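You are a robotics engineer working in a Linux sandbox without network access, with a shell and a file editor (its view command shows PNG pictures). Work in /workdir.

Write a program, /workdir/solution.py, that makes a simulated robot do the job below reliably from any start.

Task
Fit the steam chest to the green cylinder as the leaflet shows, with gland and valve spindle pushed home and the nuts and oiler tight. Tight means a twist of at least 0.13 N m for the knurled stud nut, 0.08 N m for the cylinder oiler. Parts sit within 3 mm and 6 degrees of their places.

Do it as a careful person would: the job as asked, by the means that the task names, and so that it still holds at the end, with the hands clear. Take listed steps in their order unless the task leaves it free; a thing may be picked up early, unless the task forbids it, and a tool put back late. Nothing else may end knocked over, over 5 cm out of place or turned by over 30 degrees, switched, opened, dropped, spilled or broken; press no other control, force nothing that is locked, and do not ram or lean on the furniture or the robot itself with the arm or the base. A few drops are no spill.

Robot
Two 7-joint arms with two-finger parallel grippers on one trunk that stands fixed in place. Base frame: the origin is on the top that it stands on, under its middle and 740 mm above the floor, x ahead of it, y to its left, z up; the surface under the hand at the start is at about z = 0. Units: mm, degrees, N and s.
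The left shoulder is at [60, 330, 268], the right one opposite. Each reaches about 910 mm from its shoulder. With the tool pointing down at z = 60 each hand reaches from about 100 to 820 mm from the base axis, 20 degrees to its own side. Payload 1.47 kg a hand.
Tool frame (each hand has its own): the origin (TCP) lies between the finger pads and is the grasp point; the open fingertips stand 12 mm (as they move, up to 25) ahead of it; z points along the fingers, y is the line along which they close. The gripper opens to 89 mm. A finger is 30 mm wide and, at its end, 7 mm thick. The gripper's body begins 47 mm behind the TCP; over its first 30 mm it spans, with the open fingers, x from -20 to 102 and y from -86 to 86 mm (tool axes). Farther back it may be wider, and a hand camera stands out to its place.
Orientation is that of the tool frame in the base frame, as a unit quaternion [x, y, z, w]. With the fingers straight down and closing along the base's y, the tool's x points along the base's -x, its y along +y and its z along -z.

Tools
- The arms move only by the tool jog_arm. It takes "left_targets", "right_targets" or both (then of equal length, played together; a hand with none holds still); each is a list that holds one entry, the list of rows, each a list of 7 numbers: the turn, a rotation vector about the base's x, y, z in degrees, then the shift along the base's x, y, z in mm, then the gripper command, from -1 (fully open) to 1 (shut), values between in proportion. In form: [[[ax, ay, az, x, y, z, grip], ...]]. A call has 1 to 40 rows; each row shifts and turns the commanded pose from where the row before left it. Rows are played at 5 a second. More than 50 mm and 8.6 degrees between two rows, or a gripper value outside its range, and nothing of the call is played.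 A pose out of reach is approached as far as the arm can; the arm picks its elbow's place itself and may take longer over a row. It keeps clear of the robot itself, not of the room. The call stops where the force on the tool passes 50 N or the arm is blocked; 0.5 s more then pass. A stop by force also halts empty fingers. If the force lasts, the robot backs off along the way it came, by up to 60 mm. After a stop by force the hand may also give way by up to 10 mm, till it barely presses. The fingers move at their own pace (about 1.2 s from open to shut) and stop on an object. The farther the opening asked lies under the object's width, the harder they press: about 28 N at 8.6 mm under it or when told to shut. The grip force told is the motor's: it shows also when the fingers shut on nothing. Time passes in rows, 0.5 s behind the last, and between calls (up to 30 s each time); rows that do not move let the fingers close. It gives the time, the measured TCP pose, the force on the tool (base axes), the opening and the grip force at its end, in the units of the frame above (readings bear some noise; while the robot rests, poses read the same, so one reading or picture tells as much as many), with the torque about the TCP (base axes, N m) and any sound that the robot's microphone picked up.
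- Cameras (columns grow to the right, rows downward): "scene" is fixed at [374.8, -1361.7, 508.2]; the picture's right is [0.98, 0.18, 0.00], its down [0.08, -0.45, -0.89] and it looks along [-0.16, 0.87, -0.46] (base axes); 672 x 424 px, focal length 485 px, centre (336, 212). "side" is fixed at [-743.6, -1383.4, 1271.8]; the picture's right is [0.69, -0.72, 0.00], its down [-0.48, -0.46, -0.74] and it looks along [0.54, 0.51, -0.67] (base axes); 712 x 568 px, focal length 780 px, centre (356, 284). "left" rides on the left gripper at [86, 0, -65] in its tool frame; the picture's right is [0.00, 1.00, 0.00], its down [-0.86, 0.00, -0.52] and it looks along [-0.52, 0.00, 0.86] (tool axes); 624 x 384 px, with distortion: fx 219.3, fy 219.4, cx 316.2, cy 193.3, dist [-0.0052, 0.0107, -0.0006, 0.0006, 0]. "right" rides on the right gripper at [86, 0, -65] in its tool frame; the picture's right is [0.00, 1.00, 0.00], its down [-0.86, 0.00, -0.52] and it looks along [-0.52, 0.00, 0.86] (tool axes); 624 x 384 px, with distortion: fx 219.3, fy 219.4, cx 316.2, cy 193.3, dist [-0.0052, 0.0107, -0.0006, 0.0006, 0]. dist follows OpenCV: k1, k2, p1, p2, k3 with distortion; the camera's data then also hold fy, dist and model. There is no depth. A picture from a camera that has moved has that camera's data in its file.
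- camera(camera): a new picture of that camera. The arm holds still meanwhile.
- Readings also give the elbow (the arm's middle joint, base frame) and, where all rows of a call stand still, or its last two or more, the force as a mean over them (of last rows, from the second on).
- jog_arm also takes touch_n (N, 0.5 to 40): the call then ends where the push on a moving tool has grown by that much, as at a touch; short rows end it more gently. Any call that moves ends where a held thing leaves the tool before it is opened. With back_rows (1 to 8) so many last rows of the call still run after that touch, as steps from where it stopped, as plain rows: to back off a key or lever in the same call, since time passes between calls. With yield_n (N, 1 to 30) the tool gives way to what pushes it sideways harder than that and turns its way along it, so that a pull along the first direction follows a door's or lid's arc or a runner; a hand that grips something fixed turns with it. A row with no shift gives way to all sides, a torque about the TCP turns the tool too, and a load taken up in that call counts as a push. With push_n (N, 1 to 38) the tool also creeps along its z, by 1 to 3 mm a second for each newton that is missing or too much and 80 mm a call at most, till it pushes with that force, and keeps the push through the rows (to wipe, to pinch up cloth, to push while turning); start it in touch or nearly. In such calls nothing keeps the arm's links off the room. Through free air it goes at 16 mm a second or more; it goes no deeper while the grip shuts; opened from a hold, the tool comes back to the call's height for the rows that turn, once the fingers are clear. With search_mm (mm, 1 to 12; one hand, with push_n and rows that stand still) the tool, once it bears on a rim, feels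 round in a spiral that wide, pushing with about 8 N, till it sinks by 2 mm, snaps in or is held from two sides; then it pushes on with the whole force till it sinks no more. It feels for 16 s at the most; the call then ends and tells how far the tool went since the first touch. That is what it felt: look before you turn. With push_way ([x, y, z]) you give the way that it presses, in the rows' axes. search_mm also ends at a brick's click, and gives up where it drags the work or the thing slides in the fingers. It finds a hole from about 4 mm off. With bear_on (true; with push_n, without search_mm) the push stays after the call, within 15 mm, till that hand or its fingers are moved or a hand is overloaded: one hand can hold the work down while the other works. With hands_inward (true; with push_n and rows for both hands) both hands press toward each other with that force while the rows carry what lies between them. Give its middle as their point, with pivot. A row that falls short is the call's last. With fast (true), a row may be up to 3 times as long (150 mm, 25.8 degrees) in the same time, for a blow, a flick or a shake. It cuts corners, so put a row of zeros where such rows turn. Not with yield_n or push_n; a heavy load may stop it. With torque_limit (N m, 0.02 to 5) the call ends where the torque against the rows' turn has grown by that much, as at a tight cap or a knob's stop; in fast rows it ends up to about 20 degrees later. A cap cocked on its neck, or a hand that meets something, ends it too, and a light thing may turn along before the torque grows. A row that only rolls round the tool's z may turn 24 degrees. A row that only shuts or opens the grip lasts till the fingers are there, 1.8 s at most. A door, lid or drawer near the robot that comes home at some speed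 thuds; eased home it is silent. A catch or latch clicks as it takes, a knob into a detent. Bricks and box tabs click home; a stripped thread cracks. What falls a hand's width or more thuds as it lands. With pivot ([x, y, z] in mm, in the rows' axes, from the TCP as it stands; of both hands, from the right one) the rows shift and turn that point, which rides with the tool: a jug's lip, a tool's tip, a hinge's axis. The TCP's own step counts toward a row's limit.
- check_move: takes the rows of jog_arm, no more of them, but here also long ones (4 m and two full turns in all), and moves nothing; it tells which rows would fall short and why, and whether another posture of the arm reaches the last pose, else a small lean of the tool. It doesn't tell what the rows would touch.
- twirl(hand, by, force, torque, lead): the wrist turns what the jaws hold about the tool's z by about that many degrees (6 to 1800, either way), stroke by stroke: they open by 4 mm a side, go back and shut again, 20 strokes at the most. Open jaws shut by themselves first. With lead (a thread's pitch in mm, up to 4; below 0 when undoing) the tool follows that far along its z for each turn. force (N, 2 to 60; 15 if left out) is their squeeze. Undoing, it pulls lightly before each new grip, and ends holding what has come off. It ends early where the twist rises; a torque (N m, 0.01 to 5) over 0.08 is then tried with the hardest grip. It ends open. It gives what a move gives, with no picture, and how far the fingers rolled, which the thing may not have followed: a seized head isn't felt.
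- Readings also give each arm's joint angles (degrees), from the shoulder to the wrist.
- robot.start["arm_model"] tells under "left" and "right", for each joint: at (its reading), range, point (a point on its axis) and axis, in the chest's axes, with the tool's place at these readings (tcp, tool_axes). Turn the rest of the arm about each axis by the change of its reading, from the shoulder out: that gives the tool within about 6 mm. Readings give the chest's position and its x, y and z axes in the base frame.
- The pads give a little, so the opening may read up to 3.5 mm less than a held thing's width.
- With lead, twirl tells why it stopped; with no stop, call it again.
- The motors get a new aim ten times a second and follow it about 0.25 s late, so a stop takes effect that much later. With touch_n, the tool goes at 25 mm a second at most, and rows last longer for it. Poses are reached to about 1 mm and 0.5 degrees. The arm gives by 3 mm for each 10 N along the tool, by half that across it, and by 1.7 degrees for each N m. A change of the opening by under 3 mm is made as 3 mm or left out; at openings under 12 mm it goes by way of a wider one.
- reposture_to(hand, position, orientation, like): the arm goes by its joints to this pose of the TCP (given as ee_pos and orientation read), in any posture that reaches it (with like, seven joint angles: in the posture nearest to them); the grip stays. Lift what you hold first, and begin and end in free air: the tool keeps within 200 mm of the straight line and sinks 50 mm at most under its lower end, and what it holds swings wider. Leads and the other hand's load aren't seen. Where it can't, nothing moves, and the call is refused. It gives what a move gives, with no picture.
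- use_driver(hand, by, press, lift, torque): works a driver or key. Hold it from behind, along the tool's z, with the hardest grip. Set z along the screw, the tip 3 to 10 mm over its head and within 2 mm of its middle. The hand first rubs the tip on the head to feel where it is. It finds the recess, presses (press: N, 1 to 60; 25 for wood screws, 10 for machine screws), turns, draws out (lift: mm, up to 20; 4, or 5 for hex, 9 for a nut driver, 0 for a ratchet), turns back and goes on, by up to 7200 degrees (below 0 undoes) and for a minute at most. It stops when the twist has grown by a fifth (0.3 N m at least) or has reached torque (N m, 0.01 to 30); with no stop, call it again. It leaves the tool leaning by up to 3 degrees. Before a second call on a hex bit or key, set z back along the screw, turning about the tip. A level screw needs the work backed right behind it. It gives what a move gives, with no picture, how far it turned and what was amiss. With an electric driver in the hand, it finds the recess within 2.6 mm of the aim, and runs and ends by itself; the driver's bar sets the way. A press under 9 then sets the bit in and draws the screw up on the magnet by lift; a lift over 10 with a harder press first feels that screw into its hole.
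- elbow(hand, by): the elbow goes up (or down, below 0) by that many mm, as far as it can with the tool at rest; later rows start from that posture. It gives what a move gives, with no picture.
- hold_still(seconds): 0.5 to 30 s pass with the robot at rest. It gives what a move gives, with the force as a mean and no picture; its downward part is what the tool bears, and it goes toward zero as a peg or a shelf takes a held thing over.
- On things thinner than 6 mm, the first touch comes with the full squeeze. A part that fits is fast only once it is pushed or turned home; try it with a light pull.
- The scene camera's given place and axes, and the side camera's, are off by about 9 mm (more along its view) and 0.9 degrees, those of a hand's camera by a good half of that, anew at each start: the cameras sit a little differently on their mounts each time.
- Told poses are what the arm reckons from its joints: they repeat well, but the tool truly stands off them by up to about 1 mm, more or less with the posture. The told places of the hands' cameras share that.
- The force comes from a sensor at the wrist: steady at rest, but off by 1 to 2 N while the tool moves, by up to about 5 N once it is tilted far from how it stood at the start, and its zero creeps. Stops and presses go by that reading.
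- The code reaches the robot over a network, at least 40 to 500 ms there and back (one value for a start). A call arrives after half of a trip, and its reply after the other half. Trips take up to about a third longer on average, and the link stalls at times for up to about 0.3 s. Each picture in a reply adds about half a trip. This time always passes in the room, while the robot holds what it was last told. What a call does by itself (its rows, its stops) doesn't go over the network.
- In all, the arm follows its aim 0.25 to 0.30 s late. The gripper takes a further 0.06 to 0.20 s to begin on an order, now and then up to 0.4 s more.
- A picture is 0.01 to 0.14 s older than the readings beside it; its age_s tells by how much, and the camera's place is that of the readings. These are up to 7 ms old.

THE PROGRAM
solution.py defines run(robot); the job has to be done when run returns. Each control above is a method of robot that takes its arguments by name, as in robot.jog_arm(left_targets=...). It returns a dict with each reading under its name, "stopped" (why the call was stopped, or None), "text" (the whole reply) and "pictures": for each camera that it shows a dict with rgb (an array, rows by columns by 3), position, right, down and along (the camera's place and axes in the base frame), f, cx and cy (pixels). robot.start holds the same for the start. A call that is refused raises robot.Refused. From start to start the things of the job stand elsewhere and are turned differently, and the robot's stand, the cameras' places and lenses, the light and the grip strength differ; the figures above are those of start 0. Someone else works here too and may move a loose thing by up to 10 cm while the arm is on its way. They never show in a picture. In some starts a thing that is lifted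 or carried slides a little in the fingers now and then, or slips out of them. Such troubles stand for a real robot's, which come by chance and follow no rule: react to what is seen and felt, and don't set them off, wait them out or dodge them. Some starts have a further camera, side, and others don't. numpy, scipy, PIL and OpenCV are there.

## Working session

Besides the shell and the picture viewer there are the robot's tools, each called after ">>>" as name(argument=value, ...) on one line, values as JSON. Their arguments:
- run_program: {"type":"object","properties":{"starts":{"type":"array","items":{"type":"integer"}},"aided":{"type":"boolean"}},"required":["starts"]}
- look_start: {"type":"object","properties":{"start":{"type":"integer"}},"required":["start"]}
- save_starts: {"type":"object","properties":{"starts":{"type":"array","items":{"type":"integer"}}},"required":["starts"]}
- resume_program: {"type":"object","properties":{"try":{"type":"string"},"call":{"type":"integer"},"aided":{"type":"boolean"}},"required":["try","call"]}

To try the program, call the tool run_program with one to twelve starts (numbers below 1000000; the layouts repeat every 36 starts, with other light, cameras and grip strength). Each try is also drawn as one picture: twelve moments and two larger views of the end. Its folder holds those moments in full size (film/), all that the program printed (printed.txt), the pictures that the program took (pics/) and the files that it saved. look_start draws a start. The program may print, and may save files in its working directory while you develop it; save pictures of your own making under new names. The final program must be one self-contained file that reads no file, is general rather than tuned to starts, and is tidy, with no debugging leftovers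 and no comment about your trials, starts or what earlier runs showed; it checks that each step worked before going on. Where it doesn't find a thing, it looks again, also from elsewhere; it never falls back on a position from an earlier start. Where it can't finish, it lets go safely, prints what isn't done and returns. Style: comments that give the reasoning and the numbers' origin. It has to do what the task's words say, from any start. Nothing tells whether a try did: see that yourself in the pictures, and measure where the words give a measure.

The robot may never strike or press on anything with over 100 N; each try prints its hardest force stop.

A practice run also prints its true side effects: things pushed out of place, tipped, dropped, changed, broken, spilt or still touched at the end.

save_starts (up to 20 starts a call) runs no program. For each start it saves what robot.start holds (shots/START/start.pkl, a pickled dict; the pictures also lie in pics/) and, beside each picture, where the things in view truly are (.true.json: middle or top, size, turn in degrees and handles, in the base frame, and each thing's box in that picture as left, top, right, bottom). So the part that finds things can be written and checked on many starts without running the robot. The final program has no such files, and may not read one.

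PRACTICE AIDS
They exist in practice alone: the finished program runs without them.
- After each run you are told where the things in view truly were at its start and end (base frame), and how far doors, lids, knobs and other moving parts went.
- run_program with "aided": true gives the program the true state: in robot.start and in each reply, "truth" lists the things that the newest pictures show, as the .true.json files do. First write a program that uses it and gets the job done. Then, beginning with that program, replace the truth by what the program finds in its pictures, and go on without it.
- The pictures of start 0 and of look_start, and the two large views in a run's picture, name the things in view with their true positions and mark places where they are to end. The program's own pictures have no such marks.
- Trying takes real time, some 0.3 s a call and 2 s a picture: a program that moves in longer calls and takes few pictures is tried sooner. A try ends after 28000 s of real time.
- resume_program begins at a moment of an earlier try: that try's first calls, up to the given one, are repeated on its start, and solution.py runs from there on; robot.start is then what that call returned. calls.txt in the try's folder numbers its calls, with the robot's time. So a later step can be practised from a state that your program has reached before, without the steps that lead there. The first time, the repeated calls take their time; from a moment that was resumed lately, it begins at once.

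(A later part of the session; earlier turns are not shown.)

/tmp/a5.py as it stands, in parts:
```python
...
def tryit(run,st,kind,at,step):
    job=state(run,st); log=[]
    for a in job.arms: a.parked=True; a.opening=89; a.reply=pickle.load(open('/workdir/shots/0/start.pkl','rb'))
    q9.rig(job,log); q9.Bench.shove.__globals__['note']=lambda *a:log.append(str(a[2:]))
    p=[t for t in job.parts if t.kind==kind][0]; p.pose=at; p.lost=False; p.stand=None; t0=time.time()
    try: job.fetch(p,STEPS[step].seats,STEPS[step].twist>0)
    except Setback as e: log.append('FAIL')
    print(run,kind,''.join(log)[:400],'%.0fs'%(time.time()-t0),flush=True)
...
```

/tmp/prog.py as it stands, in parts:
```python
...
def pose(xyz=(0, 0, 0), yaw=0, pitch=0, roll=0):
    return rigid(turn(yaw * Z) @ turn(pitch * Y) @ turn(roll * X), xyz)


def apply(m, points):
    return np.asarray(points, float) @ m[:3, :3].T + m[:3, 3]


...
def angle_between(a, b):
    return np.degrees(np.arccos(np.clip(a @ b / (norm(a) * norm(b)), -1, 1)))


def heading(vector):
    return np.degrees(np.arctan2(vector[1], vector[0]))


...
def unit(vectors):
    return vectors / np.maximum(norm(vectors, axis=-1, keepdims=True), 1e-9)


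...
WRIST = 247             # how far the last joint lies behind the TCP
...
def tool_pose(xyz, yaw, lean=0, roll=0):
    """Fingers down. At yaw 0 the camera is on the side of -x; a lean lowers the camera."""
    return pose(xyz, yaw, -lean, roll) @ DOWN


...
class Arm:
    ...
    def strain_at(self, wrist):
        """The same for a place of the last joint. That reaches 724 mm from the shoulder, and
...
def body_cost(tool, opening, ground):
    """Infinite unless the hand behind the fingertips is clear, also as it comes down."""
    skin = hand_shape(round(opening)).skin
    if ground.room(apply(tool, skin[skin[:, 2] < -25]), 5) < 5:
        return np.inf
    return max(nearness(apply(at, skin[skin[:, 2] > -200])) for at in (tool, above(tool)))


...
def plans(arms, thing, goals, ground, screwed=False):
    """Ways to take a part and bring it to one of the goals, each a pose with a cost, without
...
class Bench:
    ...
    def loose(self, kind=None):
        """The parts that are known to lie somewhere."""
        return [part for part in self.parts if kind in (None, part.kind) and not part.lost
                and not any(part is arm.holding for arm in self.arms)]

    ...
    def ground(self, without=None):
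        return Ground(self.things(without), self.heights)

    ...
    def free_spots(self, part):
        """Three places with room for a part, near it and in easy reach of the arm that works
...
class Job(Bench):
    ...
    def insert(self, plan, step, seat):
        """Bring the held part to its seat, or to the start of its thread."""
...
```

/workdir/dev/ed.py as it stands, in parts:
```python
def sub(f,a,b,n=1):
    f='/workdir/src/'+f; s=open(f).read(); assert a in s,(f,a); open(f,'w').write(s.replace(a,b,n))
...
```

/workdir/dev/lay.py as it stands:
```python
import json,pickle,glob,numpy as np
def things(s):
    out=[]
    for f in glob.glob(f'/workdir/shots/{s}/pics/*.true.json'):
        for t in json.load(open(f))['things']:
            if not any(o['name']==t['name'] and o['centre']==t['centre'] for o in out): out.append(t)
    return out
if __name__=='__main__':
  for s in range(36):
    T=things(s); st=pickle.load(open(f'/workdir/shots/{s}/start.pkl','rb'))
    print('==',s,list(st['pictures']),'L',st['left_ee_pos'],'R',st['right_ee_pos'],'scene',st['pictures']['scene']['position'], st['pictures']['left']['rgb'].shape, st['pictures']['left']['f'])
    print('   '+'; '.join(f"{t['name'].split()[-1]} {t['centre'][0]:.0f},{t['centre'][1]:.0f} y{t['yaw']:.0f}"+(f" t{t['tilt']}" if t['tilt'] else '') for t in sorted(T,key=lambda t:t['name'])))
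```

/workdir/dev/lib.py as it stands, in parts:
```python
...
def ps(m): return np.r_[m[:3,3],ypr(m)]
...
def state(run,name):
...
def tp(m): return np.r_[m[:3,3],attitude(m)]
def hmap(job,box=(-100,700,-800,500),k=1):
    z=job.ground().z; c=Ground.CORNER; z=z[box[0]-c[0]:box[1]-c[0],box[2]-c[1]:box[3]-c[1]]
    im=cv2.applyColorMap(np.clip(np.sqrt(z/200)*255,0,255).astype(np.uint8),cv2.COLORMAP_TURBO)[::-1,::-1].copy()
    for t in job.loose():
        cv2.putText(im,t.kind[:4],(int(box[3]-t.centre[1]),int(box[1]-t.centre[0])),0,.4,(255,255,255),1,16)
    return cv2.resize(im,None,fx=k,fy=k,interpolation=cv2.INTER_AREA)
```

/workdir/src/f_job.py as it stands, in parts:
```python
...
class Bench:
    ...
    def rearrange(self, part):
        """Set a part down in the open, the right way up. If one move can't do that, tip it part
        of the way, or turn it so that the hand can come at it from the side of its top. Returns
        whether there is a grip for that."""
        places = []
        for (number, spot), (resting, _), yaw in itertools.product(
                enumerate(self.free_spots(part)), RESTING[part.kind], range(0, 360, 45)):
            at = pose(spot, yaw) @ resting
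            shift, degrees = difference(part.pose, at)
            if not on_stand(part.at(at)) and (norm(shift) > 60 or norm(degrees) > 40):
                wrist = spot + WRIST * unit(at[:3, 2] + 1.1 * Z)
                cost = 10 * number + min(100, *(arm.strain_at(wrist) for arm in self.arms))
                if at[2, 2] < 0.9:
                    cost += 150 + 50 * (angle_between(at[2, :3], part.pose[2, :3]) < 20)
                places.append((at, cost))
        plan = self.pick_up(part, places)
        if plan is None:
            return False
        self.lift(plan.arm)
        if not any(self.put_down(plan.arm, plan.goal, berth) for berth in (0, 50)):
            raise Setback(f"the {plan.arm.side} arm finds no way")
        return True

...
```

```bash
cd /workdir; cat /tmp/a8.py; echo ------; cat /tmp/a5.py; echo -----; cat /tmp/a3.py; echo ----; cat dev/lib.py; echo ----; cat dev/q9.py; echo; ls runs/054_start2 runs/054_start24 | head -80 | tr '\n' ' '
```

```text
import sys; sys.path.insert(0,'/workdir/dev')
from lib import *
def show(run,st,xy,drop=(),n=14,kind='nut'):
    job=state(run,st)
    job.parts=[p for p in job.parts if p.kind not in drop]
    nut=min(job.loose(kind),key=lambda p:norm(p.centre[:2]-xy)); g=job.ground(nut); print(run,ps(nut.pose))
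    for a in job.arms: a.parked=True
    goals=[(pose((400,-420,0),y),0) for y in range(0,360,45)]
    seen=set()
    for pl in plans(job.arms,nut,goals,g):
        t=nut.pose@pl.grip; k=(pl.arm.side,tuple(tp(t)[3:].round()))
        if k in seen: continue
        seen.add(k); w=apply(t,-WRIST*Z); f=apply(t,finger_points(pl.opening))
        print(' ',pl.arm.side,tp(t).round(),pl.opening,'wristgap',column_gap(w[None])[0].round(),'fingergap',column_gap(f).min().round(),'roll',pl.arm.usual_roll(t).round())
        if len(seen)>=n: break
if __name__=='__main__':
    D=('gasket','valve','chest','gland','spindle','cover')
    show('054_start2','s09',(109,-398),D); show('054_start22','s08',(200,-298),D); show('054_start25','s08',(189,-302),D)
------
import sys; sys.path.insert(0,'/tmp')
from t7 import *
import q9
def tryit(run,st,kind,at,step):
    job=state(run,st); log=[]
    for a in job.arms: a.parked=True; a.opening=89; a.reply=pickle.load(open('/workdir/shots/0/start.pkl','rb'))
    q9.rig(job,log); q9.Bench.shove.__globals__['note']=lambda *a:log.append(str(a[2:]))
    p=[t for t in job.parts if t.kind==kind][0]; p.pose=at; p.lost=False; p.stand=None; t0=time.time()
    try: job.fetch(p,STEPS[step].seats,STEPS[step].twist>0)
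    except Setback as e: log.append('FAIL')
    print(run,kind,''.join(log)[:400],'%.0fs'%(time.time()-t0),flush=True)
if __name__=='__main__':
    tryit('053_start21','s05','spindle',pose((277.4,-159.8,17.7),-91,-2.5),4)
    tryit('053_start11','s08','oiler',pose((333,-199.6,33.37),37.8,147),11)
    tryit('053_start11','s08','oiler',pose((333,-260,33.37),-120,147),11)
    tryit('053_start16','s07','cover',pose((371.6,225.4,24.52),17.4,20,180),6)
    tryit('053_start16','s07','cover',pose((411.74,121.22,29),13.83,0,-90),6)
    tryit('053_start16','s07','cover',pose((308.71,181.82,22.99),-149.88,0,146.3),6)
-----
import sys; sys.path.insert(0,'/workdir/dev')
from lib import *
import lay
for s in range(36):
    T=[x for x in map(from_truth,lay.things(s)) if x]
    src='shot'
    R=sorted(glob.glob(f'/workdir/runs/*_start{s}/s02_*.pkl'))
    if R:
        try:
            st=pickle.load(open(R[-1],'rb')); T=[Thing('cylinder',st['cyl'])]+[Thing(p[0],p[1]) for p in st['parts']]; src=R[-1].split('/')[3]
        except Exception as e: pass
    c=[t for t in T if t.kind=='cylinder']
    print(s,src,len(T),'cyl',c[0].pose[:2,3].round() if c else None, '; '.join(f"{t.kind[:4]} {t.centre[0]:.0f},{t.centre[1]:.0f} c{column_gap(t.centre[None])[0]:.0f} m{norm(t.centre[:2]):.0f}" for t in T if t.kind!='cylinder' and (column_gap(t.centre[None])[0]<150 or norm(t.centre[:2])<130)))
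----
import glob,pickle,sys,os,json,time
src=''.join(open(f).read() for f in sorted(glob.glob('/workdir/src/*.py')))
open('/tmp/prog.py','w').write(src)
exec(compile(src,'/tmp/prog.py','exec'))
np.set_printoptions(precision=2,suppress=True,linewidth=170)
MOUNT=rigid(Rotation.from_matrix(np.array([[0,1,0],[-.857,0,-.515],[-.515,0,.857]]).T).as_matrix(),[86,0,-65])
class FakeArm:
    def __init__(s,side='right',width=89): s.side=side; s.width=width; s.told_mount=MOUNT; s.mount_error=np.eye(4); s.mat_colour=np.array([-0.25,0,4.4])
def ypr(m):
    return Rotation.from_matrix(m[:3,:3]).as_euler('ZYX',degrees=True)
def ps(m): return np.r_[m[:3,3],ypr(m)]
def overlay(v,things,k=4,pad=10,others=(),wire=False,box=None,txt=None):
    U=[];W=[]
    for t in things:
        P,T=v.visible_edges(t,list(things)+list(others)); U.append(v.pixels(apply(t.pose,P))); W.append(v.pixels(apply(t.pose,t.shape.corners)))
    u=np.vstack(U); w=np.vstack(W)
    a=np.clip(w.min(0).astype(int)-pad,0,v.size-8); b=np.clip(w.max(0).astype(int)+pad,a+8,v.size)
    if box is not None: a=np.array(box[:2]); b=np.array(box[2:])
    if k is None: k=max(1,min(8,int(min(470/(b-a)[0],470/(b-a)[1])*4)/4))
    im=cv2.resize(v.rgb[a[1]:b[1],a[0]:b[0],::-1],None,fx=k,fy=k,interpolation=cv2.INTER_CUBIC)
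    if wire:
        for t in things:
            for c,C,_ in t.shape.solids:
                h=cv2.convexHull((((v.pixels(apply(t.pose,C))-a+.5)*k-.5)*16).astype(np.int32)); cv2.polylines(im,[h],True,(0,255,255),1,16,4)
    for p in (u-a+.5)*k-.5: cv2.circle(im,(int(p[0]*16),int(p[1]*16)),20,(0,0,255),-1,16,4)
    if txt: cv2.putText(im,txt,(3,14),0,.45,(255,255,255),1,16)
    return im
def grid(ims,nc,fn='/workdir/dev/m.png'):
    h=max(i.shape[0] for i in ims); w=max(i.shape[1] for i in ims)
    nr=-(-len(ims)//nc); M=np.zeros((nr*h,nc*w,3),np.uint8)
    for k,i in enumerate(ims): M[k//nc*h:k//nc*h+i.shape[0],k%nc*w:k%nc*w+i.shape[1]]=i
    cv2.imwrite(fn,M)
KIND={'green cylinder':'cylinder','copper gasket':'gasket','slide valve':'valve','steam chest':'chest','brass gland':'gland','valve spindle':'spindle','chest cover':'cover','knurled stud nut':'nut','cylinder oiler':'oiler'}
def from_truth(t):
    k=KIND.get(t['name'])
    if not k: return None
    R=pose(yaw=t['yaw'])
    if k=='oiler' and t['tilt']>45: R=pose(yaw=t['yaw']+180,pitch=86)
    mid=SHAPES[k].middle if k!='cylinder' else np.array([19,0,65])
    R[:3,3]=np.array(t['centre'])-R[:3,:3]@mid
    return Thing(k,R)
def load(run,cal=True):
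    A={'left':FakeArm('left'),'right':FakeArm('right')}; V=[]
    for f in sorted(glob.glob(f'/workdir/runs/{run}/v*.pkl')):
        d=pickle.load(open(f,'rb')); a=A[d['side']]; a.width=d.get('width',89); a.told_mount=d.get('told_mount',MOUNT)
        if 'mount_error' in d: a.mount_error=d['mount_error']
        p=dict(d['picture']); p['rgb']=cv2.imdecode(p['rgb'],1); v=View(p,a); v.d=d; v.n=int(f[-8:-4]); v.truth=[x for x in map(from_truth,d['truth'] or []) if x]; v.run=run; V.append(v)
    f=f'/workdir/runs/{run}/cal.pkl'
    if cal and os.path.exists(f):
        for h,m in pickle.load(open(f,'rb')).items(): A[h].mount_error=m
    return V,A
def world(V):
    o={}
    for v in V:
        for t in v.truth: o[(t.kind,tuple(t.centre.round()))]=t
    return list(o.values())
def note(*a): print('  #',*a)
def jobat(v):
    """a Job as it was when the picture was taken"""
    d=v.d; j=Job.__new__(Job); a=v.arm; a.mount_error=d['mount_error']; a.width=d['width']; a.in_hand=d['in_hand']; a.holding=None
    j.arms=[a]; j.parts=[]; j.fitted=[]; j.stands=[]; j.heights=None; j.columns=[]; j.bore_known=False
    for k,p,s in d['things']:
        t=Thing(k,p)
        if k=='cylinder': j.cylinder=t
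        elif k in('rack','rest'): j.stands.append(t)
        elif s is None or isinstance(s,str): j.parts.append(t); t.lost=s=='lost'
        else:
            t.step=STEPS[s] if np.ndim(s)==0 else min([x for x in STEPS if x.kind==k],key=lambda x:norm(x.seats[0][:3,3]-s[:3,3])); j.fitted.append(t)
    j.fitted.sort(key=lambda t:[x.name for x in STEPS].index(t.step.name))
    if d['holding']: a.holding=min([t for t in j.parts if t.kind==d['holding']],key=lambda t:norm(t.centre-v.tool[:3,3]))
    return j
def getv(run,n):
    return [v for v in load(run)[0] if v.n==n][0]
def state(run,name):
    f=glob.glob(f'/workdir/runs/{run}/{name}*.pkl'); f.sort(key=lambda x:int(x.split('_')[-1][:-4])); st=pickle.load(open(f[0],'rb'))
    job=Job.__new__(Job); job.arms=[]
    for side,d in zip(('left','right'),st['arms']):
        a=Arm.__new__(Arm); a.__dict__.update(d); a.side=side; a.holding=a.in_hand=a.way_out=a.taken_from=None; a.calibrated=True; job.arms.append(a)
    job.left,job.right=job.arms
    job.cylinder=Thing('cylinder',st['cyl']); job.parts=[]; job.fitted=[]; job.stands=[Thing(k,p) for k,p in st['stands']]; job.searches=0; job.ready=True
    for k,p,lost,s,sd in st['parts']:
        t=Thing(k,p); t.lost=lost; t.step=None if s is None else STEPS[s]; t.stand=None if sd is None else job.stands[sd]; (job.parts if s is None else job.fitted).append(t)
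    job.heights=np.kron(st['heights'],np.ones((5,5))).astype(np.float32); job.bore_known=st['bore']
    return job
def tp(m): return np.r_[m[:3,3],attitude(m)]
def hmap(job,box=(-100,700,-800,500),k=1):
    z=job.ground().z; c=Ground.CORNER; z=z[box[0]-c[0]:box[1]-c[0],box[2]-c[1]:box[3]-c[1]]
    im=cv2.applyColorMap(np.clip(np.sqrt(z/200)*255,0,255).astype(np.uint8),cv2.COLORMAP_TURBO)[::-1,::-1].copy()
    for t in job.loose():
        cv2.putText(im,t.kind[:4],(int(box[3]-t.centre[1]),int(box[1]-t.centre[0])),0,.4,(255,255,255),1,16)
    return cv2.resize(im,None,fx=k,fy=k,interpolation=cv2.INTER_AREA)
----
from lib import *
import lay
class FR:
    def __init__(s,st): s.start=st
def feasible(job,arm,tool,op):
    w=apply(tool,-WRIST*Z); r=[norm((w-a.shoulder)[:2]) for a in job.arms]
    sk=hand_shape(round(op)).skin; sk=apply(tool,sk[sk[:,2]>-200]); sk=sk[sk[:,2]<330]
    for a in job.arms:
        d=(sk-a.shoulder)[:,:2]; n=norm(d,axis=1)
        if (n<66+16*np.clip(d[:,0]/n,0,1)**2).any(): return False
    return min(r)>200 and abs(arm.usual_roll(tool))<174
def rig(job,log):
    """pretend to move"""
    for a in job.arms:
        a.travel=lambda goal,g,then=(),berth=0,a=a: all(feasible(job,a,t,a.opening) for t in [goal,*then]) or bool(log.append('x'))
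        def mv(*p,a=a,**k): a.aim=p[-1]; a.reply=dict(a.reply,**{a.side+'_ee_pos':p[-1][:3,3]})
        a.move=mv
    job.use=lambda a:None
    def pick(part,goals,screwed=False):
        for pl in plans(job.arms,part,goals,job.ground(part),screwed):
            if feasible(job,pl.arm,part.pose@pl.grip,pl.opening) and feasible(job,pl.arm,pl.goal@pl.grip,pl.opening):
                log.append(f"{pl.arm.side[0]}{attitude(part.pose@pl.grip)[1]:.0f}{'~' if abs(attitude(part.pose@pl.grip)[2])>6 else ''}/{attitude(pl.goal@pl.grip)[1]:.0f}"+('w' if pl.hold.cost>5 else '')+('g' if pl.opening-pl.hold.width<9 else '')+' '); part.stand=None; job.cur=part; return pl
            log.append('x')
    job.pick_up=pick; job.lift=lambda a:None
    def put(arm,goal,berth=0): job.cur.pose=goal; return True
    job.put_down=put
    sh=job.shove
    def shove(p): log.append("SHOVE "); return sh(p)
    job.shove=shove; job.look_for=lambda p:(_ for _ in ()).throw(Setback("lost"))
def note(*a): pass
import builtins
if __name__=='__main__':
  globals()['note']=note; Bench.shove.__globals__['note']=note
  for s in map(int,sys.argv[1:]):
    job=Job(FR(pickle.load(open(f'/workdir/shots/{s}/start.pkl','rb')))); T=[x for x in map(from_truth,lay.things(s)) if x]
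    c=[t for t in T if t.kind=='cylinder']
    if not c: print(s,'no cylinder'); continue
    job.cylinder=c[0]; job.parts=[t for t in T if t.kind!='cylinder']; out=[]; log=[]; rig(job,log)
    for p in job.parts:
        if on_stand(p): p.stand=Thing(STANDS[p.kind],p.pose); job.stands.append(p.stand)
    for a in job.arms: a.parked=True
    for step in STEPS:
        P=job.loose(step.kind)
        if not P: continue
        p=min(P,key=lambda p:norm(p.centre-job.cylinder.centre)); t0=time.time(); log.clear()
        try: pl,seat=job.fetch(p,step.seats,step.twist>0)
        except Setback as e: log.append('FAIL'); seat=step.seats[0]
        txt=''.join(log).strip()
        import re; txt=re.sub(r'x{3,}',lambda m:f'x{len(m[0])}:',txt)
        if not re.fullmatch(r'[lr]-?\d+/-?\d+',txt) or time.time()-t0>5: out.append(f'{step.kind[:4]} {txt}'+(f' [{time.time()-t0:.0f}s]' if time.time()-t0>5 else ''))
        job.parts.remove(p); job.fitted.append(p); p.pose=job.cylinder.pose@seat
    print(s,f'({len(job.fitted)})','; '.join(out),flush=True)

runs/054_start2: calls.txt film film.png log.txt pics printed.txt s09_45.pkl solution.py v0005.pkl v0008.pkl v0013.pkl v0016.pkl v0019.pkl v0022.pkl v0025.pkl v0028.pkl v0031.pkl v0036.pkl v0039.pkl v0042.pkl v0045.pkl v0050.pkl v0068.pkl v0085.pkl v0095.pkl v0103.pkl v0106.pkl v0111.pkl v0115.pkl  runs/054_start24: calls.txt film film.png log.txt pics printed.txt s08_48.pkl s12_84.pkl solution.py v0005.pkl v0008.pkl v0013.pkl v0016.pkl v0019.pkl v0022.pkl v0025.pkl v0028.pkl v0031.pkl v0034.pkl v0039.pkl v0042.pkl v0045.pkl v0048.pkl v0053.pkl v0062.pkl v0070.pkl v0079.pkl v0087.pkl v0096.pkl v0104.pkl v0113.pkl v0121.pkl v0130.pkl v0138.pkl v0147.pkl v0155.pkl v0164.pkl v0172.pkl v0181.pkl v0189.pkl v0192.pkl v0195.pkl v0198.pkl v0207.pkl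 v0215.pkl v0224.pkl v0232.pkl v0241.pkl 
```

```bash
cd /workdir; grep "=====\|SETBACK\|# " runs/054_start2/log.txt | cut -c1-260 | tail -40; echo; grep "=====\|SETBACK\|# " runs/054_start24/log.txt | cut -c1-260 | tail -40
```

```text
   # parts 12 [('cover', [428.0, -311.0]), ('gasket', [248.0, 47.0]), ('gasket', [154.0, 64.0]), ('chest', [116.0, -196.0]), ('nut', [108.0, -397.0]), ('nut', [389.0, -47.0]), ('oiler', [382.0, -405.0]), ('valve', [455.0, 3.0]), ('gland', [322.0, -356.0]), ('n
===== 9 nut 2 [ 108. -397.    6.] 82 411 281 cpu 28 real 139
   # shove nut [ 146.24 -396.87   30.08  -45.    -50.      0.  ] [-62.35 -36.     0.  ]
   # shove nut [ 136.24 -400.55   30.08  -60.    -50.      0.  ] [-62.35 -36.     0.  ]
   # SETBACK there is no grip from which the nut can be fitted
   # make_out nut None
   # make_out nut None
   # SETBACK the nut is not where it was

   # parts 12 [('gasket', [257.0, -138.0]), ('gasket', [354.0, -134.0]), ('cover', [419.0, -337.0]), ('chest', [276.0, -264.0]), ('nut', [165.0, -430.0]), ('nut', [438.0, -422.0]), ('gland', [211.0, -603.0]), ('nut', [157.0, -677.0]), ('nut', [138.0, -610.0]),
===== 8 nut 1 [ 165. -430.    6.] 145 460 132 cpu 28 real 125
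   # grasp nut (array([-0.77, -0.64,  0.  ]), 17.6)  [ 163.28 -427.97   31.1   127.     25.      0.  ] 0.0
   # grasp nut (array([-0.87, -0.5 ,  0.  ]), 17.6)  [ 239.91 -694.23   27.     -6.      0.      0.  ] 0.0
   # FETCHED nut 1
===== 12 the oiler [ 363. -890.   12.] 637 961 461 cpu 48 real 225
   # grasp oiler (array([0., 1., 0.]), 25.6)  [ 359.37 -887.01   28.38  140.64  -55.      0.  ] 0.0
   # grasp oiler (array([0., 1., 0.]), 25.6)  [ 380.59 -710.48   28.88 -108.     10.     -0.  ] 0.0
   # grasp oiler (array([0., 1., 0.]), 25.6)  [ 391.66 -721.82   28.38 -134.56  -55.     -0.  ] 0.0
   # grasp oiler (array([0., 1., 0.]), 25.6)  [ 380.66 -708.68   28.88  -91.11   10.     -0.  ] 0.0
   # grasp oiler (array([0., 1., 0.]), 25.6)  [ 391.49 -722.35   28.38 -134.88  -55.      0.  ] 0.0
   # grasp oiler (array([0., 1., 0.]), 25.6)  [ 379.87 -708.85   28.88  -90.58   10.      0.  ] 0.0
   # SETBACK there is no grip from which the oiler can be fitted
   # make_out oiler (array([ 381.24, -733.16,   11.08,   45.03,   86.  ,    0.  ]), array([0.82, 0.68, 1.  ]), False)
   # grasp oiler (array([0., 1., 0.]), 25.6)  [ 391.86 -722.25   28.38 -135.14  -55.     -0.  ] 0.0
   # grasp oiler (array([0., 1., 0.]), 25.6)  [ 380.48 -709.29   28.88  -91.46   10.      0.  ] 0.0
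   # grasp oiler (array([0., 1., 0.]), 25.6)  [ 391.78 -722.97   28.38 -135.29  -55.     -0.  ] 0.0
   # grasp oiler (array([0., 1., 0.]), 25.6)  [ 379.87 -709.5    28.88  -89.59   10.      0.  ] 0.0
   # grasp oiler (array([0., 1., 0.]), 25.6)  [ 391.31 -722.38   28.38 -134.84  -55.     -0.  ] 0.0
   # grasp oiler (array([0., 1., 0.]), 25.6)  [ 380.3  -708.86   28.88  -90.63   10.      0.  ] 0.0
   # SETBACK there is no grip from which the oiler can be fitted
```

```bash
cd /workdir; grep -n "" runs/054_start24/log.txt | sed -n '88,150p' | cut -c1-240; sed -n '/^RESTING/,/^}/p' src/*.py
```

```text
88:83 160s jog_a r 3  [ 240.4 -694.9   36.6   -6.    -0.3   -0. ] e [-0.2 -0.   0.3] F [-0.2, 0.2, 0.0] T [-0.04, -0.04, 0.01] w 30.1 J7 133.2 el 546  
89:84 161s jog_a r 3  [ 240.6 -694.8   71.9   -6.    -0.3   -0. ] e [-0.   0.1  0.6] F [-0.5, 0.2, -0.1] T [-0.04, -0.08, 0.01] w 30.1 J7 126.9 el 556  
90:===== 12 the oiler [ 363. -890.   12.] 637 961 461 cpu 48 real 225
91:85 check right 13 every row is in reach
92:86 168s jog_a r 28  [ 360.7 -887.    83.5  142.1  -55.3   -0.2] e [0.8 0.9 0.1] F [-0.1, 0.2, 0.2] T [-0.02, -0.01, 0.0] w 40.0 J7 3.9 el 446  
93:87 camera right
94:88 check right 2 every row is in reach
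95:89 170s jog_a r 1  [ 359.3 -887.1   83.4  140.4  -54.7    0.1] e [-0.1 -0.1  0. ] F [-0.5, 0.3, 0.4] T [-0.01, -0.01, 0.03] w 40.0 J7 2.8 el 451  
96:   # grasp oiler (array([0., 1., 0.]), 25.6)  [ 359.37 -887.01   28.38  140.64  -55.      0.  ] 0.0
97:90 173s jog_a r 14 {'touch_n': 6} [ 359.1 -887.1   29.   140.4  -55.2   -0.1] e [-0.3 -0.1  0.6] F [-0.3, 0.3, 0.2] T [-0.02, -0.01, 0.01] w 40.0 J7 -2.4 el 414  
98:91 175s jog_a r 1  [ 359.2 -887.    29.   140.4  -55.2    0. ] e [-0.1  0.   0.4] F [-0.4, 0.4, 0.5] T [0.0, 0.0, 0.01] w 25.9 J7 -2.4 el 414  
99:92 176s jog_a r 2  [ 359.2 -886.7   35.2  140.4  -55.2    0. ] e [-0.1  0.3  0.6] F [-0.1, 0.1, -0.9] T [-0.01, 0.0, 0.0] w 25.9 J7 -1.9 el 419  
100:93 177s jog_a r 4  [ 359.2 -886.7   61.1  140.4  -55.2    0. ] e [-0.1  0.3  0.5] F [-0.2, 0.3, -0.8] T [-0.03, -0.02, 0.0] w 25.9 J7 0.6 el 437  
101:94 check right 9 every row is in reach
102:95 183s jog_a r 26  [ 380.7 -712.1   59.4  -89.9    5.8   -0. ] e [ 0.7 -0.5  0.4] F [-0.3, 0.1, -1.1] T [-0.01, -0.05, 0.02] w 25.9 J7 -99.2 el 470  
103:96 camera right
104:97 185s jog_a r 6 {'touch_n': 6} [ 379.6 -711.    33.8  -90.     5.8    0. ] e [ 0.5 -0.4 -0. ] F [-0.3, -0.1, -1.0] T [0.01, -0.04, 0.02] w 25.9 J7 -97.1 el 461  
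105:98 188s jog_a r 7 {'touch_n': 2} [ 379.2 -711.6   28.5  -90.     5.3    0.2] e [ 0.1 -1.   1.7] F [-0.4, 0.2, 0.3] T [-0.04, -0.06, 0.02] w 25.9 J7 -97.3 el 458 stopped in row 7 (right hand): the force on the tool changed by as much as 
106:99 189s jog_a r 1  [ 379.2 -711.6   28.4  -90.     5.3    0.2] e [ 0.   0.  -0.1] F [-0.5, 0.3, 0.2] T [-0.04, -0.07, 0.03] w 38.1 J7 -97.2 el 458  
107:100 190s jog_a r 3  [ 379.5 -711.3   38.4  -90.     5.4    0.2] e [ 0.3  0.3 -0.1] F [-0.4, 0.0, -0.1] T [-0.02, -0.06, 0.02] w 38.1 J7 -98.1 el 463  
108:101 191s jog_a r 3  [ 379.6 -711.1   73.5  -90.     5.4    0.2] e [0.6 0.5 0. ] F [-0.3, 0.1, 0.0] T [-0.03, -0.04, 0.02] w 38.1 J7 -101.1 el 478  
109:102 check right 3 every row is in reach
110:103 194s jog_a r 2  [ 380.2 -710.2   83.5  -90.2   10.1    0.1] e [ 0.2  0.7 -0.4] F [-0.4, 0.2, 0.1] T [-0.03, -0.07, 0.03] w 38.1 J7 -97.2 el 493  
111:104 camera right
112:105 check right 2 every row is in reach
113:106 197s jog_a r 3  [ 380.7 -710.7   84.  -108.    10.1   -0.2] e [ 0.1 -0.2  0.1] F [-0.3, 0.3, 0.2] T [-0.05, -0.05, 0.02] w 38.1 J7 -81.0 el 496  
114:   # grasp oiler (array([0., 1., 0.]), 25.6)  [ 380.59 -710.48   28.88 -108.     10.     -0.  ] 0.0
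115:107 200s jog_a r 14 {'touch_n': 6} [ 380.3 -710.4   29.5 -107.9   10.    -0.3] e [-0.3  0.1  0.6] F [-0.5, 0.2, 0.2] T [-0.05, -0.08, 0.03] w 38.1 J7 -75.6 el 473  
116:108 202s jog_a r 1  [ 380.8 -710.7   29.8 -107.9   10.1   -0.2] e [ 0.3 -0.2  0.7] F [-0.2, 0.2, 0.1] T [-0.06, -0.05, 0.03] w 25.9 J7 -75.7 el 473  
117:109 202s jog_a r 2  [ 380.4 -710.5   35.7 -107.9   10.1   -0.2] e [-0.1 -0.   0.6] F [-0.3, 0.2, -1.0] T [-0.04, -0.04, 0.03] w 25.9 J7 -76.3 el 476  
118:110 204s jog_a r 4  [ 380.3 -711.    61.8 -107.9   10.1   -0.2] e [-0.2 -0.5  0.7] F [-0.1, 0.3, -1.1] T [-0.05, -0.03, 0.01] w 25.9 J7 -79.1 el 488  
119:111 check right 3 every row is in reach
120:112 207s jog_a r 9  [ 390.7 -724.3   60.8 -135.5  -50.9   -0.3] e [ 0.5 -0.   0.9] F [-0.9, 0.4, -0.6] T [-0.08, -0.06, -0.08] w 25.9 J7 -96.9 el 341  
121:113 camera right
122:114 208s jog_a r 5 {'touch_n': 6} [ 390.9 -723.9   37.1 -135.6  -50.8   -0.4] e [ 0.6 -0.6  0.7] F [-0.5, 0.4, -0.6] T [-0.07, -0.03, -0.06] w 25.9 J7 -98.2 el 331  
123:115 211s jog_a r 8 {'touch_n': 2} [ 391.1 -723.5   30.8 -135.4  -50.8   -0.3] e [ 0.8 -0.2  1.4] F [-0.7, 0.7, 1.1] T [-0.05, -0.02, -0.05] w 25.9 J7 -97.6 el 324  
124:116 212s jog_a r 1  [ 391.1 -723.3   29.5 -134.7  -50.9    0.2] e [0.8 0.  0.1] F [-0.6, 0.3, 0.2] T [-0.06, -0.04, -0.06] w 38.1 J7 -98.0 el 323  
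125:117 213s jog_a r 3  [ 391.1 -722.8   39.3 -134.8  -50.8    0.1] e [ 0.8  0.5 -0.1] F [-0.6, 0.4, 0.2] T [-0.06, -0.05, -0.07] w 38.1 J7 -97.6 el 328  
126:118 214s jog_a r 3  [ 390.8 -722.6   75.  -134.8  -50.8    0.1] e [0.5 0.7 0.6] F [-0.7, 0.5, 0.1] T [-0.07, -0.06, -0.09] w 38.1 J7 -96.0 el 345  
127:119 check right 3 every row is in reach
128:120 218s jog_a r 2  [ 391.8 -724.3   83.4 -135.2  -55.    -0.3] e [ 1.2 -0.4  0. ] F [-0.5, 0.4, 0.3] T [-0.06, -0.04, -0.06] w 38.1 J7 -97.3 el 334  
129:121 camera right
130:122 check right 2 every row is in reach
131:123 223s jog_a r 1  [ 392.3 -721.6   83.4 -134.4  -55.2    0. ] e [0.6 0.2 0. ] F [-0.4, 0.4, 0.2] T [-0.05, -0.04, -0.06] w 38.1 J7 -97.5 el 334  
132:   # grasp oiler (array([0., 1., 0.]), 25.6)  [ 391.66 -721.82   28.38 -134.56  -55.     -0.  ] 0.0
133:124 226s jog_a r 14 {'touch_n': 6} [ 392.1 -722.2   28.9 -134.4  -55.1    0.2] e [ 0.4 -0.4  0.5] F [-0.6, 0.4, 0.3] T [-0.07, -0.04, -0.08] w 38.1 J7 -100.8 el 311  
134:125 228s jog_a r 1  [ 392.2 -722.1   28.9 -134.4  -55.1    0.2] e [ 0.5 -0.2  0.4] F [-0.5, 0.5, 0.5] T [-0.06, -0.02, -0.06] w 25.6 J7 -100.8 el 311  
135:126 229s jog_a r 2  [ 391.8 -721.8   34.6 -134.4  -55.     0.1] e [0.1 0.1 0.1] F [-0.7, 0.3, -0.6] T [-0.06, -0.05, -0.08] w 25.6 J7 -100.5 el 314  
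136:127 230s jog_a r 4  [ 391.7 -721.5   61.  -134.4  -55.     0.1] e [-0.   0.4  0.5] F [-0.5, 0.2, -0.5] T [-0.07, -0.01, -0.05] w 25.6 J7 -99.2 el 327  
137:128 check right 4 every row is in reach
138:129 234s jog_a r 14  [ 379.5 -711.4   59.2  -89.9    6.    -0.2] e [-0.5  0.2  0.5] F [-0.3, 0.1, -0.9] T [-0.03, -0.05, 0.02] w 25.6 J7 -100.4 el 479  
139:130 camera right
140:131 236s jog_a r 6 {'touch_n': 6} [ 379.9 -709.4   33.4  -90.     5.4   -0.1] e [0.3 0.5 0.2] F [-0.4, 0.2, -0.7] T [-0.04, -0.07, 0.03] w 25.6 J7 -98.5 el 468  
141:132 238s jog_a r 8 {'touch_n': 2} [ 379.7 -709.6   27.6  -90.     5.4   -0.1] e [0.1 0.3 1.4] F [-0.4, 0.2, 0.5] T [-0.05, -0.06, 0.02] w 25.6 J7 -98.0 el 466 stopped in row 8 (right hand): the force on the tool changed by as much as wa
142:133 239s jog_a r 1  [ 379.7 -709.6   27.5  -90.     5.4   -0.1] e [ 0.   0.  -0.1] F [-0.3, 0.3, 0.3] T [-0.05, -0.06, 0.03] w 38.1 J7 -98.0 el 466  
143:134 241s jog_a r 3  [ 379.2 -709.8   37.5  -90.     5.4   -0.1] e [-0.5 -0.2 -0.1] F [-0.4, 0.2, 0.0] T [-0.04, -0.06, 0.02] w 38.1 J7 -99.0 el 471  
144:135 242s jog_a r 3  [ 379.  -709.2   72.5  -90.     5.4   -0.1] e [-0.8  0.4 -0.1] F [-0.4, 0.4, 0.1] T [-0.07, -0.08, 0.02] w 38.1 J7 -102.3 el 487  
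145:136 check right 3 every row is in reach
146:137 244s jog_a r 2  [ 379.5 -711.1   83.8  -89.9    9.9    0.2] e [-0.5 -0.2 -0.1] F [-0.4, 0.4, 0.1] T [-0.06, -0.07, 0.03] w 38.1 J7 -99.4 el 500  
147:138 camera right
148:139 check right 2 every row is in reach
149:140 247s jog_a r 1  [ 380.6 -708.9   83.8  -91.1    9.8    0.2] e [-0.1 -0.2 -0.1] F [-0.4, 0.2, 0.2] T [-0.04, -0.05, 0.02] w 38.1 J7 -98.2 el 501  
150:   # grasp oiler (array([0., 1., 0.]), 25.6)  [ 380.66 -708.68   28.88  -91.11   10.     -0.  ] 0.0
RESTING = {
    "cylinder": [(pose(), 360)],
    "gasket": [(pose(20 * Z), 180), (pose(), 180)],
    "valve": [(pose(), 180), (lying("valve", roll=90), 360), (lying("valve", 90), 360),
              (lying("valve", roll=180), 180)],
    "chest": [(pose(), 180), (lying("chest", roll=90), 360), (lying("chest", 90), 360)],
    "gland": [(lying("gland"), 360), (lying("gland", 90), 60)],
    "spindle": [(pose(25 * Z), 360), (lying("spindle", -2.5), 360)],
    "cover": [(pose(), 180), (lying("cover", roll=147), 360), (lying("cover", 160), 360),
              (lying("cover", 90), 360), (lying("cover", roll=90), 360)],
    "nut": [(pose(), 1), (lying("nut", 90), 180)],
    "oiler": [(lying("oiler", 86), 360), (pose(), 1), (lying("oiler", 147), 360)],
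}
```

```bash
cd /workdir; cat > /tmp/b1.py <<'E'
import sys; sys.path.insert(0,'/workdir/dev')
from lib import *
job=state('054_start24','s12')
for a in job.arms: a.parked=True
p=job.loose('oiler')[0]
print(ps(p.pose),ps(job.cylinder.pose))
for at in (p.pose,pose((381.24,-733.16,11.08),45,86)):
    p.pose=at
    print('spots',job.free_spots(p))
    for spot in job.free_spots(p):
        goals=[(pose(spot,y),0) for y in range(0,360,45)]
        L=list(itertools.islice(plans(job.arms,p,goals,job.ground(p)),3))
        print(spot,[(pl.arm.side,tp(p.pose@pl.grip).round(),tp(pl.goal@pl.grip).round()) for pl in L])
cv2.imwrite('dev/m.png',hmap(job,(-100,700,-1000,200)))
E
python /tmp/b1.py
```

```text
[ 348.05 -878.61   11.08  -38.08   86.      0.  ] [ 296.92 -434.54    0.    -90.11    0.      0.  ]
spots [array([ 380.  , -734.54,    0.  ]), array([ 280.  , -734.54,    0.  ]), array([ 420.  , -634.54,    0.  ])]
[ 380.   -734.54    0.  ] []
[ 280.   -734.54    0.  ] []
[ 420.   -634.54    0.  ] []
spots [array([ 380.  , -734.54,    0.  ]), array([ 420.  , -634.54,    0.  ]), array([ 280.  , -714.54,    0.  ])]
[ 380.   -734.54    0.  ] []
[ 420.   -634.54    0.  ] []
[ 280.   -714.54    0.  ] []
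```

View /workdir/dev/m.png

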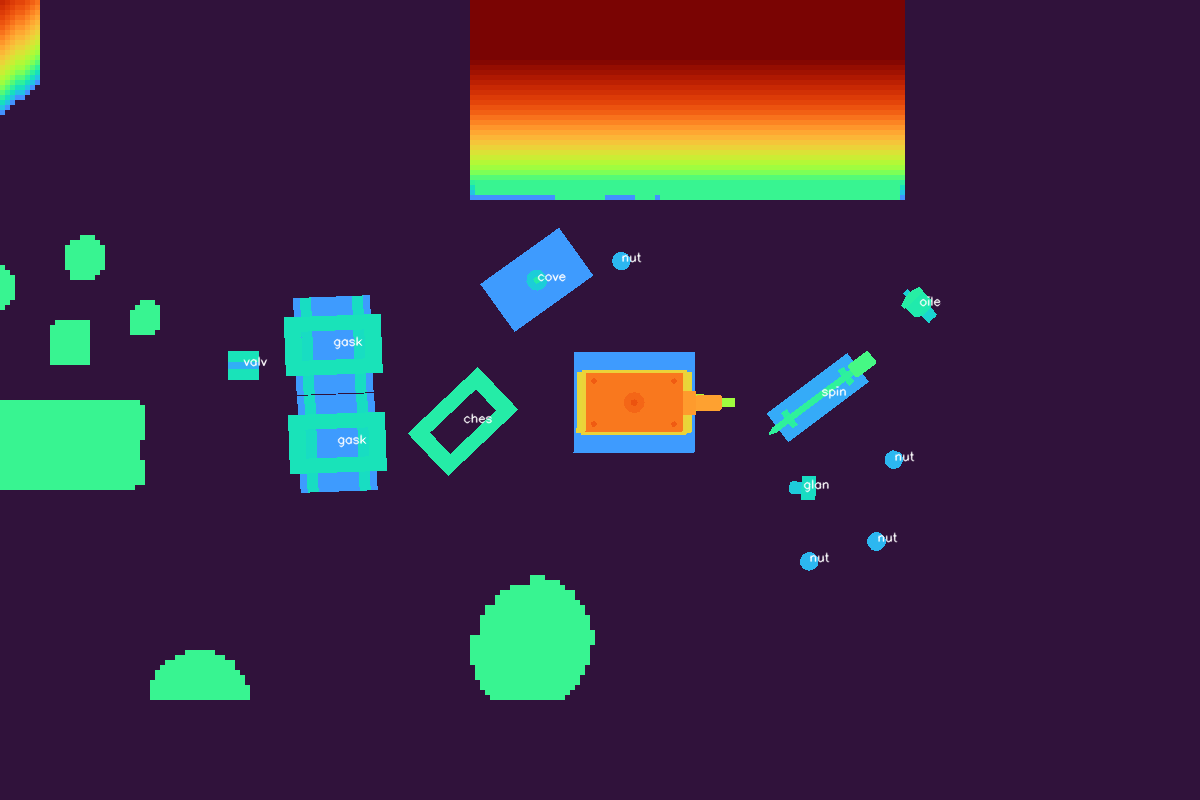

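```bash
cd /workdir; cat dev/ed.py; python - <<'E'
import sys; sys.path.insert(0,'/workdir/dev')
from ed import *
sub(F,'''        places = []
        for (number, spot), (resting, _), yaw in itertools.product(''','''        places, ground = [], self.ground(part)
        for (number, spot), (resting, _), yaw in itertools.product(''')
sub(F,'''                wrist = spot + WRIST * unit(at[:3, 2] + 1.1 * Z)
                cost = 10 * number + min(100, *(arm.strain_at(wrist) for arm in self.arms))
                if at[2, 2] < 0.9:
                    cost += 150 + 50 * (angle_between(at[2, :3], part.pose[2, :3]) < 20)
                places.append((at, cost))''','''                tilt = angle_between(at[:3, 2], Z)
                onward = tool_pose(spot + 30 * Z, heading(at[:3, 2]), -50 * (tilt > 20))
                cost = 10 * number + min(100, body_cost(onward, 40, ground) + min(
                    arm.strain_at(apply(onward, -WRIST * Z)) for arm in self.arms))
                if tilt > 20:
                    cost += 100 + tilt + 30 * (angle_between(at[2, :3], part.pose[2, :3]) < 20)
                places.append((at, cost))''')
E
cat > /tmp/b2.py <<'E'
import sys; sys.path.insert(0,'/tmp')
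from a5 import *
tryit('054_start24','s12','oiler',pose((348.05,-878.61,11.08),-38.08,86),11)
tryit('054_start24','s12','oiler',pose((381.24,-733.16,11.08),45,86),11)
E
python /tmp/b2.py; python /tmp/a5.py; grep -n "" runs/054_start2/log.txt | sed -n '48,100p' | cut -c1-220
```

```text
def sub(f,a,b,n=1):
    f='/workdir/src/'+f; s=open(f).read(); assert a in s,(f,a); open(f,'w').write(s.replace(a,b,n))
def between(f,a,b,new):
    f='/workdir/src/'+f; s=open(f).read(); i=s.index(a); j=s.index(b,i) if b else len(s); open(f,'w').write(s[:i]+new+s[j:])
A,B,C,D,E,F,G='a_shapes.py b_edges.py c_find.py d_motion.py e_plan.py f_job.py g_steps.py'.split()
054_start24 oiler r0/0 r-55/31 r0/0  3s
054_start24 oiler r0/0 r-52~/31g r0/0  6s
053_start21 spindle SHOVE r0/0 SHOVE FAIL 30s
053_start11 oiler SHOVE (array([ 349.19, -160.16,   30.93,  165.  ,   20.  ,    0.  ]), array([ -0., -72.,   0.]))r10/-51 r30/-56 r0/-0  6s
053_start11 oiler r10/-51 r30/-56 r0/-0  4s
053_start16 cover l-20/50 l30/-60  2s
053_start16 cover (array([401.1 , 164.43,  69.26,  45.  ,   0.  ,   0.  ]), array([ 14.82, -60.2 ,  -0.  ]))FAIL 0s
053_start16 cover (array([275.84, 162.75,  72.25,  15.  ,   0.  ,   0.  ]), array([ -0.,  -0., -40.]))FAIL 0s
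48:46 check left 13 every row is in reach
49:47 104s jog_a l 29  [ 159.6  690.9  300.8 -119.9   -0.     0.2] e [-0.4  0.9  0.8] F [-0.1, 0.1, 0.2] T [-0.02, -0.02, 0.01] w 88.8 J7 35.1 el 399  
50:48 check right 15 every row is in reach
51:49 113s jog_a r 38  [ 130.6 -450.3   61.8  -67.2  -55.1   -0.1] e [-0.2 -0.4 -0.3] F [0.5, -1.0, -0.4] T [0.15, 0.09, 0.02] w 31.3 J7 -175.4 el 550  
52:50 camera right
53:51 check right 2 right hand would fall short: row 1 (row 1: the arm would meet the robot's body; short by 9.0 mm and 0.0 degrees; another posture of the arm reaches the last pose)
54:52 check right 23 right hand would fall short: row 22 (row 22: the arm would meet the robot's body; short by 9.0 mm and 0.0 degrees; another posture of the arm reaches the last pose)
55:53 check right 16 right hand would fall short: row 14, 15, 16 (row 14: the arm would meet the robot's body; short by 34.0 mm and 0.0 degrees; another posture of the arm reaches the last po
56:54 check right 16 right hand would fall short: row 14, 15, 16 (row 14: the arm would meet the robot's body; short by 35.0 mm and 0.0 degrees; no clear posture reaches the last pose from he
57:55 check right 3 right hand would fall short: row 2 (row 2: the arm would meet the robot's body; short by 11.0 mm and 0.0 degrees; another posture of the arm reaches the last pose)
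58:56 check right 23 right hand would fall short: row 22 (row 22: the arm would meet the robot's body; short by 13.0 mm and 0.0 degrees; another posture of the arm reaches the last pose)
59:57 check right 20 right hand would fall short: row 20 (row 20: the arm would meet the robot's body; short by 69.0 mm and 0.0 degrees; no clear posture reaches the last pose from here)
60:58 check right 12 right hand would fall short: row 12 (row 12: the arm would meet the robot's body; short by 69.0 mm and 0.0 degrees; no clear posture reaches the last pose from here)
61:59 check right 11 right hand would fall short: row 11 (row 11: the arm would meet the robot's body; short by 56.0 mm and 0.0 degrees; another posture of the arm reaches the last pose)
62:60 check right 20 right hand would fall short: row 20 (row 20: the arm would meet the robot's body; short by 56.0 mm and 0.0 degrees; another posture of the arm reaches the last pose)
63:61 check right 4 every row is in reach
64:62 122s jog_a r 3  [ 176.  -426.6   65.5  -45.2  -50.    -0.3] e [-0.   0.1  0.1] F [0.4, -0.5, -0.9] T [0.13, 0.15, 0.01] w 0.0 J7 -175.4 el 556  
65:   # shove nut [ 146.24 -396.87   30.08  -45.    -50.      0.  ] [-62.35 -36.     0.  ]
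66:63 126s jog_a r 14 {'touch_n': 5} [ 147.1 -397.8   30.8  -45.3  -50.    -0.2] e [ 0.9 -0.9  0.7] F [0.7, -0.5, -0.4] T [0.08, 0.11, 0.04] w 0.0 J7 -173.9 el 553  
67:64 128s jog_a r 18 {'touch_n': 7} [ 128.4 -408.9   31.1  -45.3  -50.    -0.2] e [44.3 24.2  0.9] F [0.0, -0.3, -0.3] T [0.06, 0.03, -0.02] w 0.0 J7 -175.1 el 554 stopped in row 7 (right hand): the force on the tool ch
68:65 130s jog_a r 6  [ 162.4 -435.8   66.1  -45.1  -50.1   -0.2] e [-0.2  0.4 -0.3] F [0.6, -0.5, -0.3] T [0.09, 0.09, 0.02] w 0.0 J7 -175.7 el 556  
69:66 check right 4 every row is in reach
70:67 135s jog_a r 4  [ 119.6 -458.    59.5  -67.4  -55.1    0.7] e [-0.7  0.5 -1. ] F [0.7, -1.2, -0.9] T [0.22, 0.12, 0.04] w 32.0 J7 -171.8 el 545  
71:68 camera right
72:69 check right 3 right hand would fall short: row 2 (row 2: the arm would meet the robot's body; short by 15.0 mm and 0.0 degrees; another posture of the arm reaches the last pose)
73:70 check right 23 right hand would fall short: row 22 (row 22: the arm would meet the robot's body; short by 15.0 mm and 0.0 degrees; another posture of the arm reaches the last pose)
74:71 check right 3 right hand would fall short: row 2 (row 2: the arm would meet the robot's body; short by 8.0 mm and 0.0 degrees; another posture of the arm reaches the last pose)
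75:72 check right 23 right hand would fall short: row 22 (row 22: the arm would meet the robot's body; short by 10.0 mm and 0.0 degrees; another posture of the arm reaches the last pose)
76:73 check right 20 right hand would fall short: row 20 (row 20: the arm would meet the robot's body; short by 69.0 mm and 0.0 degrees; another posture of the arm reaches the last pose)
77:74 check right 12 right hand would fall short: row 12 (row 12: the arm would meet the robot's body; short by 71.0 mm and 0.0 degrees; another posture of the arm reaches the last pose)
78:75 check right 4 right hand would fall short: row 4 (row 4: the arm would meet the robot's body; short by 56.0 mm and 0.0 degrees; another posture of the arm reaches the last pose)
79:76 check right 22 right hand would fall short: row 22 (row 22: the arm would meet the robot's body; short by 54.0 mm and 0.0 degrees; another posture of the arm reaches the last pose)
80:77 check right 3 every row is in reach
81:78 144s jog_a r 2  [ 157.9 -437.1   65.4  -60.3  -49.9   -0.4] e [ 0.6 -0.1 -0. ] F [0.6, -0.8, -0.1] T [0.09, 0.07, 0.04] w 0.0 J7 -174.1 el 558  
82:   # shove nut [ 136.24 -400.55   30.08  -60.    -50.      0.  ] [-62.35 -36.     0.  ]
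83:79 147s jog_a r 14 {'touch_n': 5} [ 137.  -400.7   31.   -60.2  -49.9   -0.2] e [ 0.8 -0.2  0.9] F [-0.2, -1.1, -0.2] T [0.13, 0.01, -0.07] w 0.0 J7 -172.4 el 555  
84:80 151s jog_a r 18 {'touch_n': 7} [  73.6 -436.9   30.6  -60.4  -49.7   -0.4] e [-0.5 -0.3  0.2] F [0.1, -0.3, -0.6] T [0.12, 0.06, 0.0] w 0.0 J7 -176.1 el 554  
85:81 153s jog_a r 6  [  99.6 -470.9   66.2  -60.3  -49.9   -0.4] e [ 0.2 -0.3  0.3] F [0.1, -0.7, -0.4] T [0.11, 0.06, -0.01] w 0.0 J7 -175.3 el 555  
86:82 check right 19 right hand would fall short: row 16, 17, 18, 19 (row 16: joint 1, 2 at its end (1 is at the shoulder); short by 51.0 mm and 0.0 degrees; another posture of the arm reache
87:83 check right 13 every row is in reach
88:84 173s jog_a r 37  [  36.9 -485.9   61.4 -100.   -55.2    0. ] e [-1.4 -0.5  0.4] F [0.3, -0.8, -0.3] T [0.1, 0.03, 0.1] w 32.0 J7 -150.1 el 486  
89:85 camera right
90:86 check right 14 right hand would fall short: row 13, 14 (row 13: the arm would meet the robot's body; short by 21.0 mm and 0.0 degrees; another posture of the arm reaches the last pose)
91:87 check right 22 right hand would fall short: row 15, 16, 17, 18, 19, 20, 21, 22 (row 15: joint 1, 7 at its end (1 is at the shoulder); short by 2.0 mm and 6.0 degrees; another posture of
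92:88 check right 14 right hand would fall short: row 13, 14 (row 13: the arm would meet the robot's body; short by 15.0 mm and 0.0 degrees; another posture of the arm reaches the last pose)
93:89 check right 22 right hand would fall short: row 15, 16, 17, 18, 19, 20, 21, 22 (row 15: joint 1, 7 at its end (1 is at the shoulder); short by 2.0 mm and 6.0 degrees; another posture of
94:90 check right 4 right hand would fall short: row 3, 4 (row 3: the arm would meet the robot's body; short by 21.0 mm and 0.0 degrees; another posture of the arm reaches the last pose)
95:91 check right 23 right hand would fall short: row 15, 16, 17, 18, 19, 20, 21, 22, 23 (row 15: joint 1, 7 at its end (1 is at the shoulder); short by 2.0 mm and 5.0 degrees; another postur
96:   # SETBACK there is no grip from which the nut can be fitted
97:92 check right 14 every row is in reach
98:93 188s jog_a r 40  [ 158.3 -455.4  116.1  125.    20.    -0.4] e [0.3 0.3 0.2] F [0.1, -0.6, -0.4] T [0.1, 0.04, 0.0] w 88.8 J7 44.7 el 400  
99:94 189s jog_a r 1  [ 125.5 -455.3  116.   125.2   19.9   -0.4] e [-0.1  0.3  0.1] F [0.2, -0.5, -0.4] T [0.08, 0.05, 0.01] w 88.8 J7 48.6 el 311  
100:95 camera right
```

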